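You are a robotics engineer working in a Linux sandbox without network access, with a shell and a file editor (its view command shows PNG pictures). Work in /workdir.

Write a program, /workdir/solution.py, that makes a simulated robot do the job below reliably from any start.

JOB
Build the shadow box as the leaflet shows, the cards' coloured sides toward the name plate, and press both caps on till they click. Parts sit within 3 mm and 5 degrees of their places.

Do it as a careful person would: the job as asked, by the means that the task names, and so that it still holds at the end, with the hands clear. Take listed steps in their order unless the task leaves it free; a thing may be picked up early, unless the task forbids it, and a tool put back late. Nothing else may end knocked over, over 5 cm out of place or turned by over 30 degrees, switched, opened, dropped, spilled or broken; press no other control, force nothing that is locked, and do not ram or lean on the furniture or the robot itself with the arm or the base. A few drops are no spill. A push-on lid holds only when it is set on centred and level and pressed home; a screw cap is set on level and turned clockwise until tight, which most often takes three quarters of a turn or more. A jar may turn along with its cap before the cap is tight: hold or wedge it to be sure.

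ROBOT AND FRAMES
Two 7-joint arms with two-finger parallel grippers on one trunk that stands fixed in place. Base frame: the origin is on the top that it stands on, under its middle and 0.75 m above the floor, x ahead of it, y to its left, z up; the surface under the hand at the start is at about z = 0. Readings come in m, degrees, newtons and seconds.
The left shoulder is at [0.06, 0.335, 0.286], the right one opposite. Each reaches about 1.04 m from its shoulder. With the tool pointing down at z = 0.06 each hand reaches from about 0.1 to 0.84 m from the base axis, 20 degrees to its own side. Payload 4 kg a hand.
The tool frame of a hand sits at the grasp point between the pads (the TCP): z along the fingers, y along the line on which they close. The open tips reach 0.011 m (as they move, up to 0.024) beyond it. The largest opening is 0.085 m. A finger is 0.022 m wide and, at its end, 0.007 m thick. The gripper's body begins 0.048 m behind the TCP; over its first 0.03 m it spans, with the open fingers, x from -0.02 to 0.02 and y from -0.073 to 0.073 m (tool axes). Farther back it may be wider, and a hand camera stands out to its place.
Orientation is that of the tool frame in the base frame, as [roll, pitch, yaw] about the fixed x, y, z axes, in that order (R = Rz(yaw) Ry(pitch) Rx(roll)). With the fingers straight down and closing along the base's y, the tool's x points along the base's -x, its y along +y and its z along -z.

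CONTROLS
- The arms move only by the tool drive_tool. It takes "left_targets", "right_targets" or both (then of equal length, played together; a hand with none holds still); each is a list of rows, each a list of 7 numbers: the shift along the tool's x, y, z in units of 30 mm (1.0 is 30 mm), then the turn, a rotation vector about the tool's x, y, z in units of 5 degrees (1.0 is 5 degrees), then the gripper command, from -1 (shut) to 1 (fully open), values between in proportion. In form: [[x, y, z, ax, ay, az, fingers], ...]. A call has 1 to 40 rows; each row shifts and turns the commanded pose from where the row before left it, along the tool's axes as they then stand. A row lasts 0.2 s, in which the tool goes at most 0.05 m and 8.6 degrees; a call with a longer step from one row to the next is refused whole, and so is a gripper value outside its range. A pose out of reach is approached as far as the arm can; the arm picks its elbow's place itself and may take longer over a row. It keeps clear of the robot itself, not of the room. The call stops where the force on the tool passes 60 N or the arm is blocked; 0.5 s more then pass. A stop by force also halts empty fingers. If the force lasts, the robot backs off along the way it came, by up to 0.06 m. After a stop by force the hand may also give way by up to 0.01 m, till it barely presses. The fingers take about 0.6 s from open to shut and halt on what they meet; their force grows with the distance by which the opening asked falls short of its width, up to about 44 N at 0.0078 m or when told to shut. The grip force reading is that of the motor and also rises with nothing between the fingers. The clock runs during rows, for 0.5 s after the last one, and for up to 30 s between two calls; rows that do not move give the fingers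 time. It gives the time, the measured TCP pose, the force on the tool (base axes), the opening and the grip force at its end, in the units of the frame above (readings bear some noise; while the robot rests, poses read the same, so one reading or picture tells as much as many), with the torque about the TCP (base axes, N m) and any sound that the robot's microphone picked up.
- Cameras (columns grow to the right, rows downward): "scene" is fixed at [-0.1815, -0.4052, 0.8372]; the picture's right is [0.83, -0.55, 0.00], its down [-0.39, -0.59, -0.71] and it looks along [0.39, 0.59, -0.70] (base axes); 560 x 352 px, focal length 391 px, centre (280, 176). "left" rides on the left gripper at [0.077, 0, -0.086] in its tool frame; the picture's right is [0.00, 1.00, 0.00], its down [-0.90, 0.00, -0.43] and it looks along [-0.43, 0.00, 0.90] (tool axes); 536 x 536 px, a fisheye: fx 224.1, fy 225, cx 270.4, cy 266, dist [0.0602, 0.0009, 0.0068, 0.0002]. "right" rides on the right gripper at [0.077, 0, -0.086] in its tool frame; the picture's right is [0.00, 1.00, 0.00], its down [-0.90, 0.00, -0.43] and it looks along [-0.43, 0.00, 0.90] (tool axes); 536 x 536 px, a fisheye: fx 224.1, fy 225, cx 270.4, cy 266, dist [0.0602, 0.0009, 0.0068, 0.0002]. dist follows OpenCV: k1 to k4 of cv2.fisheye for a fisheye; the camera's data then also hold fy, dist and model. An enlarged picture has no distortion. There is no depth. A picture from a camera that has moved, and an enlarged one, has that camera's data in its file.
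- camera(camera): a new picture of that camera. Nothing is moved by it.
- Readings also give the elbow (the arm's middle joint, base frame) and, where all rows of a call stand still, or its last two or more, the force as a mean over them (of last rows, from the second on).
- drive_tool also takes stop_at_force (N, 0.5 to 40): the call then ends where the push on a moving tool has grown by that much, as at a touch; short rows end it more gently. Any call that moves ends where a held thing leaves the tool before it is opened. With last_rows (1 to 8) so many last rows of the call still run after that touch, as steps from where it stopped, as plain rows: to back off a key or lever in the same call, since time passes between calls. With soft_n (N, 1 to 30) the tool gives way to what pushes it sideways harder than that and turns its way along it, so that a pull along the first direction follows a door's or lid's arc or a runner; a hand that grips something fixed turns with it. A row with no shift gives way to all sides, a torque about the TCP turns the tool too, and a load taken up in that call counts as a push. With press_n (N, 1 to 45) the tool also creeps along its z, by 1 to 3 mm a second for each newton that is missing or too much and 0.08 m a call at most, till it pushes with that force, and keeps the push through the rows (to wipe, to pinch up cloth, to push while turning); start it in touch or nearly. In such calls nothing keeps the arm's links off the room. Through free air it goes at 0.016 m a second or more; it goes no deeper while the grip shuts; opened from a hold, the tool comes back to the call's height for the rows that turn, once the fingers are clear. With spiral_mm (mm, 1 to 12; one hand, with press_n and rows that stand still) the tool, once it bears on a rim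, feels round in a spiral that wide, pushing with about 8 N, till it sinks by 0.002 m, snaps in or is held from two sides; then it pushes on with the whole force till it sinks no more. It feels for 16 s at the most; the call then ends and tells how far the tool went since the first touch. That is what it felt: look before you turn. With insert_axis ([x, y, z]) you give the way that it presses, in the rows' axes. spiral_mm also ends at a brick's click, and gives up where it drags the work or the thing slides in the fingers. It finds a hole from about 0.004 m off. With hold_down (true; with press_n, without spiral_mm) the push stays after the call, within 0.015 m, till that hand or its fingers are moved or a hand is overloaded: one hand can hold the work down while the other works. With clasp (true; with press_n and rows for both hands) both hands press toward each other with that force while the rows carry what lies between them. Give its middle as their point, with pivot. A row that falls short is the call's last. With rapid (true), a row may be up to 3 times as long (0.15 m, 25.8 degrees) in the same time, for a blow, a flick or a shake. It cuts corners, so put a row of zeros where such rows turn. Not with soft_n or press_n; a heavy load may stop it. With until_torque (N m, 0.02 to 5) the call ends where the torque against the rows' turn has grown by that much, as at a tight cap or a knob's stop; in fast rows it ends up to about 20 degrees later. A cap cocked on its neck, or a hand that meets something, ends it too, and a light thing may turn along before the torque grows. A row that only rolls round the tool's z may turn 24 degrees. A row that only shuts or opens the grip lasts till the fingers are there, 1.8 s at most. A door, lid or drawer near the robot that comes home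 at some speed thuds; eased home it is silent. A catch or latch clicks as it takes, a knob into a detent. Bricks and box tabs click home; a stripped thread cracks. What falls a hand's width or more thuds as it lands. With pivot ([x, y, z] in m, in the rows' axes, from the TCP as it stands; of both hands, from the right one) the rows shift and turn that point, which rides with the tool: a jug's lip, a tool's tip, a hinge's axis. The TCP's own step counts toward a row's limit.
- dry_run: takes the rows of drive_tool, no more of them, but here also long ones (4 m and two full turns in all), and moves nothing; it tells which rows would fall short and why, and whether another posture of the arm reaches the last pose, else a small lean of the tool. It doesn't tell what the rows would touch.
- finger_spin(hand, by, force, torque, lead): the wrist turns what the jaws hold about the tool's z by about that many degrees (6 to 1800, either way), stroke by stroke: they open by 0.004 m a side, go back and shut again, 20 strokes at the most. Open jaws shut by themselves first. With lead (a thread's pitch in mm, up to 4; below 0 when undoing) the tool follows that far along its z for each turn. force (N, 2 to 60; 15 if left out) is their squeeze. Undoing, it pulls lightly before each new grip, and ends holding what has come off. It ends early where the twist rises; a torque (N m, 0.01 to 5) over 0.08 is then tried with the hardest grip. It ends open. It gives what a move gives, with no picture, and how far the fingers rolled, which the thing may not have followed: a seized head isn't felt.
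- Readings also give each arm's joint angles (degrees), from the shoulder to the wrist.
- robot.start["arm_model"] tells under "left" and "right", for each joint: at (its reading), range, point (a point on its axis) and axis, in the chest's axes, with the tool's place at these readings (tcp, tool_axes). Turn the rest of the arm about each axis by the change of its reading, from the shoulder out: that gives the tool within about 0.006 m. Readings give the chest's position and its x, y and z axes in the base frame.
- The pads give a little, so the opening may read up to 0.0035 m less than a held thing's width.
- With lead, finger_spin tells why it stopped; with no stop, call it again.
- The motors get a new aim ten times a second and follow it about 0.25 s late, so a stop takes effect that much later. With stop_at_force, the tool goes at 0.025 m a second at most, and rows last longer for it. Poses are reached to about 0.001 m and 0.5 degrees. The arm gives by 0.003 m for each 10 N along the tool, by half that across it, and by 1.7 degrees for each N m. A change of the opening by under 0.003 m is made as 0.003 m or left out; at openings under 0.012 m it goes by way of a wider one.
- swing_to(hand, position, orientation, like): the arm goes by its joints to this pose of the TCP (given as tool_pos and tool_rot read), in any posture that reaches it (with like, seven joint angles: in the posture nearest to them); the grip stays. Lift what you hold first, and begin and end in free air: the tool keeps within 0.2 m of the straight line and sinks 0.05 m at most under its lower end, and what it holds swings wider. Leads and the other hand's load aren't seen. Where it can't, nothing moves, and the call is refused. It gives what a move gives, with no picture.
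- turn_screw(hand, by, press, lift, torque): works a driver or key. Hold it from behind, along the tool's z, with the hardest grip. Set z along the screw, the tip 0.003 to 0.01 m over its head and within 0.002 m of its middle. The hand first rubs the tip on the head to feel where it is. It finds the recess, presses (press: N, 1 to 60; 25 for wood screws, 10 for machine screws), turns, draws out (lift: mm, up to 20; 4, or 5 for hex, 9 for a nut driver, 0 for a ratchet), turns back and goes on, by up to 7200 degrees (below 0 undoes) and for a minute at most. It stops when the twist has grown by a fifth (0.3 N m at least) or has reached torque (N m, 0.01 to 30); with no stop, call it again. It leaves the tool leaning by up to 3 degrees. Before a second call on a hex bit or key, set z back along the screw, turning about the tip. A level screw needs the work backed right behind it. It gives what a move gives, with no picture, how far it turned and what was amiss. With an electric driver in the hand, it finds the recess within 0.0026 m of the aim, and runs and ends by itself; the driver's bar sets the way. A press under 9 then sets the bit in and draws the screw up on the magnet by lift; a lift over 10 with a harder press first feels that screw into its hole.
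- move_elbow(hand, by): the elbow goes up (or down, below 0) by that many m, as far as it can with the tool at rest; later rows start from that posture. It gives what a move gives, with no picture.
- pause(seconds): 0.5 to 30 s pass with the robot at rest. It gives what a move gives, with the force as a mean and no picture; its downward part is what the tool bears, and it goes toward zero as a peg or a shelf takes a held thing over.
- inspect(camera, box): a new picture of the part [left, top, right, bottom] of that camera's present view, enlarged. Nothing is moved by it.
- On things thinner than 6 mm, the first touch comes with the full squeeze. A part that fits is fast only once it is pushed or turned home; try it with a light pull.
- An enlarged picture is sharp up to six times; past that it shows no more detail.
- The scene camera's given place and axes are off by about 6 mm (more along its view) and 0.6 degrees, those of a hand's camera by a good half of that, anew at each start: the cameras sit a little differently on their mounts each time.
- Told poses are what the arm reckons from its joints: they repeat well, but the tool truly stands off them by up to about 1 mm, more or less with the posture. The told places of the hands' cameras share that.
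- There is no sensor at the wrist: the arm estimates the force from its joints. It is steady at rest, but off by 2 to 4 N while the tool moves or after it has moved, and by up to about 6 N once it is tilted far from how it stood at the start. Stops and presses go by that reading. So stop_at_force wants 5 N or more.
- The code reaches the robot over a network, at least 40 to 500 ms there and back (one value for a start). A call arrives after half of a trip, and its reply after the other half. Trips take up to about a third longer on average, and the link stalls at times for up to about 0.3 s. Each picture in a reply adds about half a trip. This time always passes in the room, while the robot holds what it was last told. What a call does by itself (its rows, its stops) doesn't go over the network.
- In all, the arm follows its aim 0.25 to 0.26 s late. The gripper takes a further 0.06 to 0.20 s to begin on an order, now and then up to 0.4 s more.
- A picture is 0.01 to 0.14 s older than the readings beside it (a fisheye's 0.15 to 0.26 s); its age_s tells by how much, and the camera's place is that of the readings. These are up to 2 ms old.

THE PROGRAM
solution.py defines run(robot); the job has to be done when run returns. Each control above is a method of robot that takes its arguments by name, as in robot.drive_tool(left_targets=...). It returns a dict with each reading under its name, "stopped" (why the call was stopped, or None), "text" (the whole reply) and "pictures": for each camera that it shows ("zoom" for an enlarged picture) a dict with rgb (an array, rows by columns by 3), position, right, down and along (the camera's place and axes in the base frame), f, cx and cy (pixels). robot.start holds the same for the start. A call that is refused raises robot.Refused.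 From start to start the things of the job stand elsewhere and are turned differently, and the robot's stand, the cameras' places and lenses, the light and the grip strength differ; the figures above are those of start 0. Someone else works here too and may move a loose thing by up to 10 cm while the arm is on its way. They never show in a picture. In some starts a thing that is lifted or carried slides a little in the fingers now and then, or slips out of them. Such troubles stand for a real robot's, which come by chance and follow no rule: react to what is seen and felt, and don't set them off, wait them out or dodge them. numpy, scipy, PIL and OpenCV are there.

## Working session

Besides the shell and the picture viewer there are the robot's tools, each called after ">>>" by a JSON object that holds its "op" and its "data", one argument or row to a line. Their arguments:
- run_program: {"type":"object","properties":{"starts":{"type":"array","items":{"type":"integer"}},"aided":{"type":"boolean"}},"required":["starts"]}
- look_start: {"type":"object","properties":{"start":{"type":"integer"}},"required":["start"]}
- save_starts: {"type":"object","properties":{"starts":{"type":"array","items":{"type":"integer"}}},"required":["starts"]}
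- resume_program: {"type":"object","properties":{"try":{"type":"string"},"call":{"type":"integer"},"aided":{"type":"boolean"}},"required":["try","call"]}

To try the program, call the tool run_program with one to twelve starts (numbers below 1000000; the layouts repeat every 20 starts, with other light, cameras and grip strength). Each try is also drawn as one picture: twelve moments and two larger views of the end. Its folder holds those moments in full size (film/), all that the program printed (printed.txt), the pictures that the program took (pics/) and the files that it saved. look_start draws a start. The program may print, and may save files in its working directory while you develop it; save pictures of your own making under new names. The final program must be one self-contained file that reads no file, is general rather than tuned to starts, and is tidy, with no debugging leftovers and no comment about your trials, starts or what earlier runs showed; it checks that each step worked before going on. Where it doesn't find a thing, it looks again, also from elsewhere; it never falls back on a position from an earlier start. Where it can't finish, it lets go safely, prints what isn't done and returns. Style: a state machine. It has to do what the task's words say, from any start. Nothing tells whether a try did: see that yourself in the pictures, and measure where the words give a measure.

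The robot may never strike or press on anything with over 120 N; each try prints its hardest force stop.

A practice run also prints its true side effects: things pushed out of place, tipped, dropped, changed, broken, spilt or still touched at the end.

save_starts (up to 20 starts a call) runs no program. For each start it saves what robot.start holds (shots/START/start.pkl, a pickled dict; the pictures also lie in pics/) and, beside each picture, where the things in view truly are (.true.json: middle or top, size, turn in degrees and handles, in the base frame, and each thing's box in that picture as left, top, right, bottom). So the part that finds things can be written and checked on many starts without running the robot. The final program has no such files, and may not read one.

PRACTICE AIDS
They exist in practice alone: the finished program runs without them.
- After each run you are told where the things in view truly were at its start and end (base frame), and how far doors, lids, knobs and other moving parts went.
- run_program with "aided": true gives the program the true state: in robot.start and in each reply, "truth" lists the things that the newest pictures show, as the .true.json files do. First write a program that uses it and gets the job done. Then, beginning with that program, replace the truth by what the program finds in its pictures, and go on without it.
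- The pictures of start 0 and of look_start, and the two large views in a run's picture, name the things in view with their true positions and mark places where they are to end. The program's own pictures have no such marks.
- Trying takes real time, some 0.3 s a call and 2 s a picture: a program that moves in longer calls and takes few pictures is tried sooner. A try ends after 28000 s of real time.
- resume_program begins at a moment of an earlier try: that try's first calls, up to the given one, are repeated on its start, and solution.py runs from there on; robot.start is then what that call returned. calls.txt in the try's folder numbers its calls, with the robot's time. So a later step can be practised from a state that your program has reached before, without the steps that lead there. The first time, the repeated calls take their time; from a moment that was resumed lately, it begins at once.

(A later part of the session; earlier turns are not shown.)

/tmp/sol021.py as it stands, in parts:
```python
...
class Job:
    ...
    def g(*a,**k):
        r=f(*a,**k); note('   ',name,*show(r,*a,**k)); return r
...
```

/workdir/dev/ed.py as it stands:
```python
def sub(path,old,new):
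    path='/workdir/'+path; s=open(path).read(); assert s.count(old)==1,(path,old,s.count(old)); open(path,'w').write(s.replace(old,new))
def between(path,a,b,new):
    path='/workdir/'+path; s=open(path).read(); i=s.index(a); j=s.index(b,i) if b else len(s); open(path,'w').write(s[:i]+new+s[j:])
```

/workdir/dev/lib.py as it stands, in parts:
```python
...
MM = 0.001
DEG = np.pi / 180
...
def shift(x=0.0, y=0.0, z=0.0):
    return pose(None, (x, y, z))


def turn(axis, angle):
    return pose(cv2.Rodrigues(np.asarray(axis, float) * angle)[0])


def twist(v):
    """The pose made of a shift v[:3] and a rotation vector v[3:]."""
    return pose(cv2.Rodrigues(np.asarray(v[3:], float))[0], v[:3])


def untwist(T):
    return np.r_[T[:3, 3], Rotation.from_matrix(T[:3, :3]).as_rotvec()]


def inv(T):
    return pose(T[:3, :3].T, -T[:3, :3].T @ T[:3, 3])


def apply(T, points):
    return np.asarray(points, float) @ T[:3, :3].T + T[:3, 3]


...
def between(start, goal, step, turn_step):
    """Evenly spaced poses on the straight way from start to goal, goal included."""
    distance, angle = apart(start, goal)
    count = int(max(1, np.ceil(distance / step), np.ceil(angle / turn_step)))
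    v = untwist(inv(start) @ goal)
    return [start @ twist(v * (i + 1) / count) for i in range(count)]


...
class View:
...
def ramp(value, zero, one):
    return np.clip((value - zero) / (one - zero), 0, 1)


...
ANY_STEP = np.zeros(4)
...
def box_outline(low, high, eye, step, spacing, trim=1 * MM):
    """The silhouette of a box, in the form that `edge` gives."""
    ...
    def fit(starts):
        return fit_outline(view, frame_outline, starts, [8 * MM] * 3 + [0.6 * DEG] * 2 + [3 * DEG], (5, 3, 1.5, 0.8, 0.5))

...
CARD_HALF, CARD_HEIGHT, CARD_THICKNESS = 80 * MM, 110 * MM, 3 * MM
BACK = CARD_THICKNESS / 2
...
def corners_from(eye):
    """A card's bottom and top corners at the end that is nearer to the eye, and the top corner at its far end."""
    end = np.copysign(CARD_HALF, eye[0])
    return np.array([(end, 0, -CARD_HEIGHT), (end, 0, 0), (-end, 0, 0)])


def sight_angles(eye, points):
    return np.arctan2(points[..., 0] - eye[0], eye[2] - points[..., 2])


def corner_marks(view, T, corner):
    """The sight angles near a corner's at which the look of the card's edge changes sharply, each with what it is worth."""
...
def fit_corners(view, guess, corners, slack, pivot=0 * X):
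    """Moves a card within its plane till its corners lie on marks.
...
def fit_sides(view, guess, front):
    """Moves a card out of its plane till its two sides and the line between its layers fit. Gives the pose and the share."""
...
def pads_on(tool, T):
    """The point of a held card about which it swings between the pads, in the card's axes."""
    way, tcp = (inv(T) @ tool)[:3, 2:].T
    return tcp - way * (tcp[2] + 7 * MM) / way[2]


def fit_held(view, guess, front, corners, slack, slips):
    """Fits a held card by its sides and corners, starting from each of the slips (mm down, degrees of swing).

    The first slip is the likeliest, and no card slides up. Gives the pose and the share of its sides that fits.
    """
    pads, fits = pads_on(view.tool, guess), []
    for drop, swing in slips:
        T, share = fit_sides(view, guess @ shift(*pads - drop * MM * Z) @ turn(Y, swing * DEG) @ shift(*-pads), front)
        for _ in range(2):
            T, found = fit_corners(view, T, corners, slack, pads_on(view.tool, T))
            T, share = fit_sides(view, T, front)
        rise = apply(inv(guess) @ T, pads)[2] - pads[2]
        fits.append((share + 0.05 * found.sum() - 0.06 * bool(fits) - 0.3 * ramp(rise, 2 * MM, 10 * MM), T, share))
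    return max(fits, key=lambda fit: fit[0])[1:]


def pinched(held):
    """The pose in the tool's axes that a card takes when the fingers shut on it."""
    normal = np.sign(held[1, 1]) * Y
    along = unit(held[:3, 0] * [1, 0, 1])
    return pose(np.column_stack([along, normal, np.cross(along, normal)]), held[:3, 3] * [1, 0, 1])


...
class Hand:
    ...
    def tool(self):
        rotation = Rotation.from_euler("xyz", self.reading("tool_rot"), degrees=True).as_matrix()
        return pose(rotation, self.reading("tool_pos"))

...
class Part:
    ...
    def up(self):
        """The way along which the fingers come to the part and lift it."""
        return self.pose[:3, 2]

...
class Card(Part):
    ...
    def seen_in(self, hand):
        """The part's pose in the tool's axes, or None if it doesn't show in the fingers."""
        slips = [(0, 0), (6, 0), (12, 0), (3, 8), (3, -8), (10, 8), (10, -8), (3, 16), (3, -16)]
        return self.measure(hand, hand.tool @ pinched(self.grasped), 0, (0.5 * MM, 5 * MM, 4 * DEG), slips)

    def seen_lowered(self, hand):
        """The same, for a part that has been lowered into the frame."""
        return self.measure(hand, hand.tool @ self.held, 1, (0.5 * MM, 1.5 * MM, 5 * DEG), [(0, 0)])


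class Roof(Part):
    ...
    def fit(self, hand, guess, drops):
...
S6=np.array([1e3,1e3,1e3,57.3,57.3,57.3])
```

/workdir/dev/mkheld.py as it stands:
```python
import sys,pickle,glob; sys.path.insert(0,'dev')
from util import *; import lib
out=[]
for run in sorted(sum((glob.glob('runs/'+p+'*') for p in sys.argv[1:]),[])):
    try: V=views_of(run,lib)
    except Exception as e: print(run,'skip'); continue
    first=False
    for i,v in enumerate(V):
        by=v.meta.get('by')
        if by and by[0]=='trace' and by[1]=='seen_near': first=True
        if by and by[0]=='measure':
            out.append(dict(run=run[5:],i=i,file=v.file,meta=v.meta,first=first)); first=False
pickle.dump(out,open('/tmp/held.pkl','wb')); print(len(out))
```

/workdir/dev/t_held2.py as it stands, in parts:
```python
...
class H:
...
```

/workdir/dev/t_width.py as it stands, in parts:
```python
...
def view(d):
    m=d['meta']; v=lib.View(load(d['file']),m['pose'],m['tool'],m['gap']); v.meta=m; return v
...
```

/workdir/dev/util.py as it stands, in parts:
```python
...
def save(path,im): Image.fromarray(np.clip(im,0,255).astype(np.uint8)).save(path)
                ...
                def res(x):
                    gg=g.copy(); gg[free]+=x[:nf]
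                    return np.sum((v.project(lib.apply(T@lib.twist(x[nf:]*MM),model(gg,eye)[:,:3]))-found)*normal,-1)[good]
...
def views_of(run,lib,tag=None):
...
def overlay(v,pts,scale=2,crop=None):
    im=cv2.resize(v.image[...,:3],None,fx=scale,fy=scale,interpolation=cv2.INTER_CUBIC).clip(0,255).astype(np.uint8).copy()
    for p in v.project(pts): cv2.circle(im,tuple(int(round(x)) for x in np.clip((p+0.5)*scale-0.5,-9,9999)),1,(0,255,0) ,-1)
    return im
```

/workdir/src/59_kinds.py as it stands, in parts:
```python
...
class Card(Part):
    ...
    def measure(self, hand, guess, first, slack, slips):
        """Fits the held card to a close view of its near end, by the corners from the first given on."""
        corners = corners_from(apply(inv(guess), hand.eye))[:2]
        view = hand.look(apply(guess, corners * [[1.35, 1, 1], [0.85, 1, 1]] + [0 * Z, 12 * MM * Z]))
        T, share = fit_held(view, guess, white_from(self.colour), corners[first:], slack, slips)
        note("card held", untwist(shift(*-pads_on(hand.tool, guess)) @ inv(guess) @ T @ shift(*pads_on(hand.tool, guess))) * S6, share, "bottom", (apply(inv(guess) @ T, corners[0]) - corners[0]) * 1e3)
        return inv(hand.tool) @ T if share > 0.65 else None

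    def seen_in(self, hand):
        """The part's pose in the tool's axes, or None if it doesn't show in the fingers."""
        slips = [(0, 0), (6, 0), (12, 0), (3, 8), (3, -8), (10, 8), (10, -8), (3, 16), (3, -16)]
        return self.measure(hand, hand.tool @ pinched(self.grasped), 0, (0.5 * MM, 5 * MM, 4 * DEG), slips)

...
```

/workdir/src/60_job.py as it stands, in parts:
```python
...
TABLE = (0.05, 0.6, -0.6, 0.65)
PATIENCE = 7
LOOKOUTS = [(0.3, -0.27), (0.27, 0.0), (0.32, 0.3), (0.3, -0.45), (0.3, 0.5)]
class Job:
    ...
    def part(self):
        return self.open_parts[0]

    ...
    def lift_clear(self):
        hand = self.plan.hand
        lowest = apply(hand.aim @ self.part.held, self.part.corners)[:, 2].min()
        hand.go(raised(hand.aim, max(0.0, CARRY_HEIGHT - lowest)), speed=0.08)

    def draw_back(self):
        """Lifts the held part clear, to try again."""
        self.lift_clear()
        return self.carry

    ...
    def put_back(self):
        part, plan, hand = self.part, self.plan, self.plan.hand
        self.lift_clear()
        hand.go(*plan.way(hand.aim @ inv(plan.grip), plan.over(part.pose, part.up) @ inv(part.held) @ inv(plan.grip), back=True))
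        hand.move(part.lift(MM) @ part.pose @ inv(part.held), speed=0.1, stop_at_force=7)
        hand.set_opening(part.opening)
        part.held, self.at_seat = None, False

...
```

```bash
cd /workdir && cp dev/lib.py dev/lib_old.py && python - <<'E'
import sys; sys.path.insert(0,'dev')
from ed import *
between('src/42_cards.py','def fit_held(','def pinched(held):','''def fit_held(view, guess, front, corners, slack, slips):
    """Fits a held card by its sides and corners, starting from each of the slips: mm down, degrees of swing and of roll.

    The first slip is the likeliest, a roll is rare, and no card slides up. Gives the pose and the share of its sides that fits.
    """
    pads, fits = pads_on(view.tool, guess), []
    for drop, swing, roll in slips:
        if roll and max(share for _, _, share in fits) > 0.8:
            break
        slip = twist((0, 0, -drop * MM, roll * DEG, swing * DEG, 0))
        T, share = fit_sides(view, guess @ shift(*pads) @ slip @ shift(*-pads), front)
        for _ in range(2):
            T, found = fit_corners(view, T, corners, slack, pads_on(view.tool, T))
            T, share = fit_sides(view, T, front)
        rise = apply(inv(guess) @ T, pads)[2] - pads[2]
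        fits.append((share + 0.05 * found.sum() - 0.06 * bool(fits) - 0.3 * ramp(rise, 2 * MM, 10 * MM), T, share))
    return max(fits, key=lambda fit: fit[0])[1:]


''')
sub('src/59_kinds.py','''        slips = [(0, 0), (6, 0), (12, 0), (3, 8), (3, -8), (10, 8), (10, -8), (3, 16), (3, -16)]
''','''        slips = [(drop, swing, 0) for swing in (0, 8, -8, 16, -16) for drop in (0, 6, 12)]
        slips += [(drop, 0, roll) for roll in (1.5, -1.5, 3, -3, 4.5, -4.5, 6, -6) for drop in (3, 9)]
''')
sub('src/59_kinds.py','[(0, 0)])','[(0, 0, 0)])')
E
sh dev/mklib.sh; python dev/mkheld.py 021 023 024; cat > dev/t_multi2.py <<'E'
import sys,pickle,time; sys.path.insert(0,'dev')
from t_width import *
import lib_old
k=int(sys.argv[1]); runs=sorted({d['run'] for d in D})[k::2]
for run in runs:
  for d in [d for d in D if d['run']==run]:
    p=d['meta']['job']['part']; by=d['meta']['by'][1]
    if d['first']: grasped=p['held']
    if by!='seen_in': continue
    v=view(d); res=[]
    for L in (lib,lib_old):
        c=L.Card(p['colour']); c.held=p['held']; c.grasped=grasped; log=[]; L.note=lambda *a: log.append(a)
        t=time.time(); h=getattr(c,by)(H(v)); res.append((h,log[0],time.time()-t))
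    (h,log,t),(h0,log0,_)=res
    b=corners_from(apply(inv(v.tool@grasped),v.eye))[0]
    diff=None if h is None or h0 is None else (apply(inv(h0)@h,b)-b)*1e3
    if diff is None or abs(diff[0])>0.4 or abs(diff[1])>0.4 or abs(diff[2])>1 or log[2]<0.82:
        print(run,d['i'],p['colour'],'t %.1f'%t,log[1],'share %.2f (%.2f)'%(log[2],log0[2]),'gap',v.gap,'diff',diff,flush=True)
E
(timeout 560 python dev/t_multi2.py 0 > /tmp/a.txt 2>&1 & timeout 560 python dev/t_multi2.py 1 > /tmp/b.txt 2>&1; wait); cat /tmp/a.txt /tmp/b.txt
```

```text
411
021_start49 35 pink t 1.6 [ 0.03  0.05 -8.13  0.03  5.81  0.02] share 0.86 (0.86) gap 0.0027 diff [-0.06  0.01  1.62]
021_start49 43 pink t 1.6 [-0.16  0.09 -9.89 -0.05  7.72  0.05] share 0.86 (0.86) gap 0.0027 diff [ 0.12 -0.02  1.61]
021_start60 40 red t 2.5 [ 0.03 -0.18  1.71  0.13 -1.25 -0.11] share 0.75 (0.75) gap 0.0029 diff [0. 0. 0.]
024_start18 47 teal t 3.3 [ -0.19   0.07 -14.78   2.44  -6.48   0.52] share 0.73 (0.47) gap 0.0033 diff None
024_start18 49 teal t 2.2 [ -0.3   -0.11 -15.26   4.44   1.45   0.51] share 0.81 (0.48) gap 0.0033 diff None
023_start70 31 pink t 1.9 [ 0.82 -0.06 -4.4   0.04  3.43  0.03] share 0.89 (0.87) gap 0.0027 diff [ 0.22 -0.04  1.42]
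024_start2 37 red t 3.1 [-0.02 -0.15  1.09  0.04  1.43  0.07] share 0.75 (0.75) gap 0.0027 diff [-0.  0.  0.]
```

```bash
cd /workdir && cat > /tmp/t.py <<'E'
import sys,pickle; sys.path.insert(0,'dev')
from util import *; import lib; from lib import *
np.set_printoptions(suppress=True,linewidth=200,precision=2)
V=views_of('runs/024_start18',lib); ims=[]
for i in (47,49):
    v=V[i]; p=v.meta['job']['part']; g=v.tool@pinched(p['grasped']); corners=corners_from(apply(inv(g),v.eye))[:2]; P=pads_on(v.tool,g); R=[]
    for roll in (1.5,3,4.5,6):
        for drop in (3,9):
            T,share=fit_sides(v,g@shift(*P)@twist((0,0,-drop*MM,roll*DEG,0,0))@shift(*-P),0.0)
            for _ in range(2):
                T,found=fit_corners(v,T,corners,(0.5*MM,5*MM,4*DEG),pads_on(v.tool,T)); T,share=fit_sides(v,T,0.0)
            print(i,roll,drop,untwist(shift(*-P)@inv(g)@T@shift(*P))*S6,found,round(share,2)); R.append(T)
    T=R[4]; eye=apply(inv(T),v.eye)
    for c in corners: print('   marks',[(round((a-sight_angles(eye,c))*np.linalg.norm(c-eye)*1e3,1),round(w,1)) for a,w in corner_marks(v,T,c)])
    for T in (R[4],R[5]):
        E=box_outline((-CARD_HALF,-BACK,-CARD_HEIGHT),(CARD_HALF,BACK,0),apply(inv(T),v.eye),ANY_STEP,2*MM)
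        im=overlay(v,apply(T,E[:,:3])); ims.append(im[200:1072,400:720])
save('/tmp/m.png',np.hstack(ims))
E
python /tmp/t.py
```

```text
47 1.5 3 [-0.01 -0.11 -3.26  2.28 -0.25  0.39] [False  True] 0.32
47 1.5 9 [ -0.19   0.07 -14.78   2.44  -6.48   0.52] [ True  True] 0.73
47 3 3 [-0.18  0.05 -6.4   4.18  2.08  0.06] [ True  True] 0.23
47 3 9 [ -0.15   0.38 -15.56   4.28  -5.71   0.75] [False  True] 0.29
47 4.5 3 [-0.27  0.7  -8.87  4.61  1.87  0.46] [ True  True] 0.4
47 4.5 9 [ -0.13  -0.33 -11.44   5.36   1.87  -0.55] [ True  True] 0.67
47 6 3 [ 0.01  0.23 -2.88  5.86 -0.67  0.2 ] [ True  True] 0.27
47 6 9 [ -0.11   0.43 -11.93   6.21  -0.86   0.43] [ True  True] 0.41
   marks [(np.float64(0.0), np.float32(3.2)), (np.float64(25.1), np.float32(2.4))]
   marks [(np.float64(-4.2), np.float32(3.0)), (np.float64(-15.0), np.float32(3.2)), (np.float64(-0.1), np.float32(1.9)), (np.float64(-1.1), np.float32(1.2))]
49 1.5 3 [-0.09 -0.2  -5.66  2.23 -2.42  0.32] [False  True] 0.4
49 1.5 9 [ -0.25  -0.4  -16.48   2.58  -4.72  -0.03] [ True  True] 0.75
49 3 3 [-0.11  0.2  -4.51  3.93  2.2   0.5 ] [ True  True] 0.5
49 3 9 [ -0.3   -0.11 -15.26   4.44   1.45   0.51] [ True  True] 0.81
49 4.5 3 [-0.25 -0.6  -8.02  4.56  1.99 -0.71] [ True  True] 0.65
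49 4.5 9 [ -0.21  -0.18 -13.08   4.48   1.66  -0.68] [ True  True] 0.6
49 6 3 [ 0.11 -0.55  1.05  5.86 -3.85 -0.46] [ True  True] 0.3
49 6 9 [ -0.36   1.27 -15.82   5.64  -4.96  -0.22] [ True  True] 0.26
   marks [(np.float64(-0.0), np.float32(3.2)), (np.float64(25.0), np.float32(2.5)), (np.float64(-7.6), np.float32(1.2)), (np.float64(-11.9), np.float32(1.1))]
   marks [(np.float64(-4.4), np.float32(3.2)), (np.float64(-15.1), np.float32(3.2)), (np.float64(0.2), np.float32(1.6)), (np.float64(-2.2), np.float32(1.2))]
```

View /tmp/m.png

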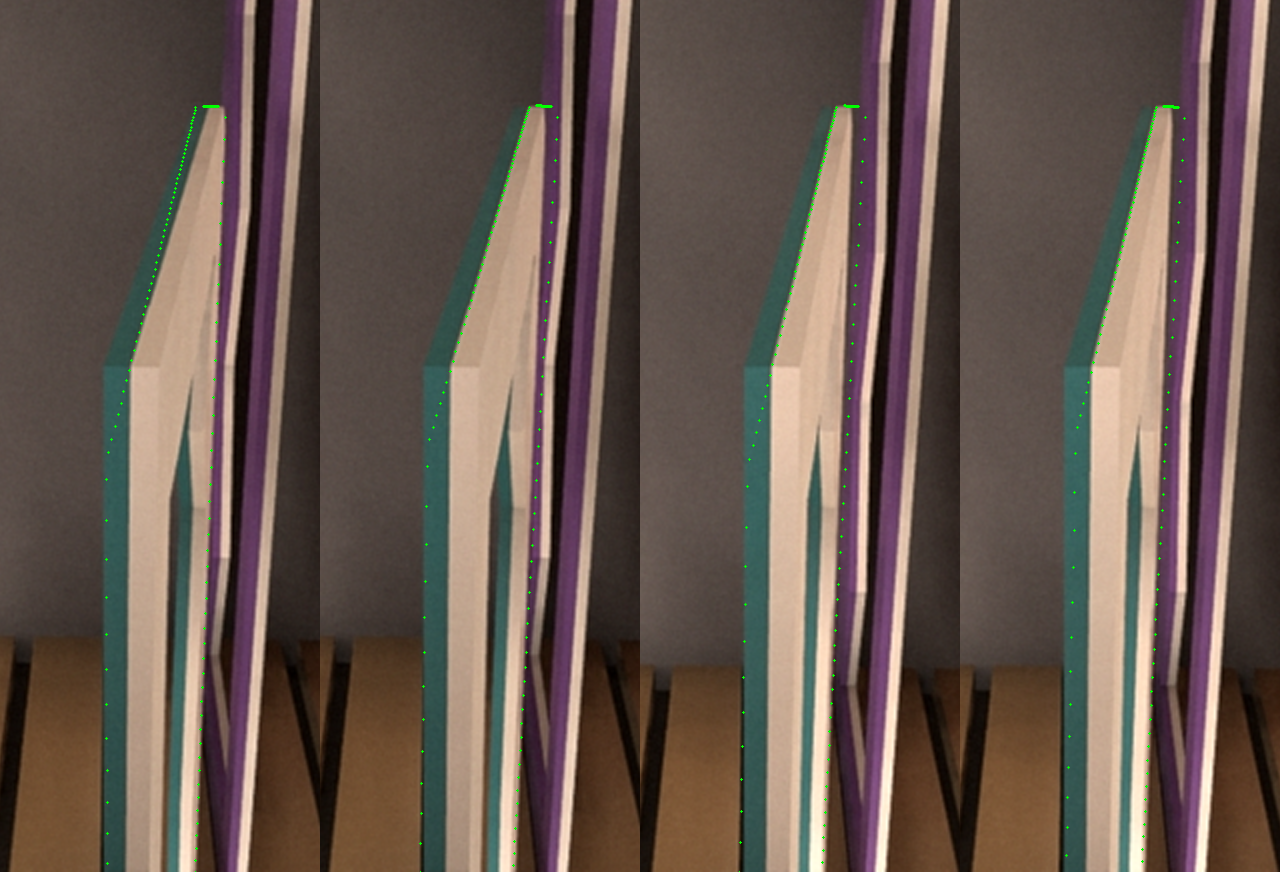

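```bash
cd /workdir && python - <<'E'
import sys; sys.path.insert(0,'dev')
from ed import *
between('src/42_cards.py','def fit_held(','def pinched(held):','''def fit_held(view, guess, front, corners, slack, slips):
    """Fits a held card by its sides and corners, starting from each of the slips (mm down, degrees of swing).

    The first slip is the likeliest, and no card slides up. Gives the pose and the share of its sides that fits.
    """
    pads, fits = pads_on(view.tool, guess), []
    for drop, swing in slips:
        T, share = fit_sides(view, guess @ shift(*pads - drop * MM * Z) @ turn(Y, swing * DEG) @ shift(*-pads), front)
        for _ in range(2):
            T, found = fit_corners(view, T, corners, slack, pads_on(view.tool, T))
            T, share = fit_sides(view, T, front)
        rise = apply(inv(guess) @ T, pads)[2] - pads[2]
        fits.append((share + 0.05 * found.sum() - 0.06 * bool(fits) - 0.3 * ramp(rise, 2 * MM, 10 * MM), T, share))
    return max(fits, key=lambda fit: fit[0])[1:]


''')
between('src/59_kinds.py','        slips = [(drop, swing, 0)','        return self.measure(hand, hand.tool @ pinched','''        slips = [(0, 0), (6, 0), (12, 0), (3, 8), (3, -8), (10, 8), (10, -8), (3, 16), (3, -16)]
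''')
sub('src/59_kinds.py','[(0, 0, 0)])','[(0, 0)])')
sub('src/60_job.py','''        """Lifts the held part clear, to try again."""
        self.lift_clear()
''','''        """Lifts the held part clear, to try again. Every fourth time it is put back, to be taken afresh."""
        if self.part.troubles % 4 == 0:
            self.put_back()
            return self.look_again
        self.lift_clear()
''')
sub('src/60_job.py','PATIENCE = 7','PATIENCE = 8')
E
sh dev/mklib.sh; dev/build.sh dev/debug.py dev/exp4.py; python dev/smoke.py 8 | tail -2; python dev/smoke.py 12 0.15 1 | tail -3; python dev/smoke.py 6 0.25 2 | tail -4
```

```text
The shadow box is built, and both caps have clicked.
smoke ok 10
first cap: it isn't where it was
The shadow box is built, and both caps have clicked.
smoke ok 20
blue card: it isn't where it was
blue card: something is in the fingers' way
Not fitted: blue card, pink card, orange card, red card, purple card, teal card, gold card, roof, first cap, second cap
smoke ok 6
```

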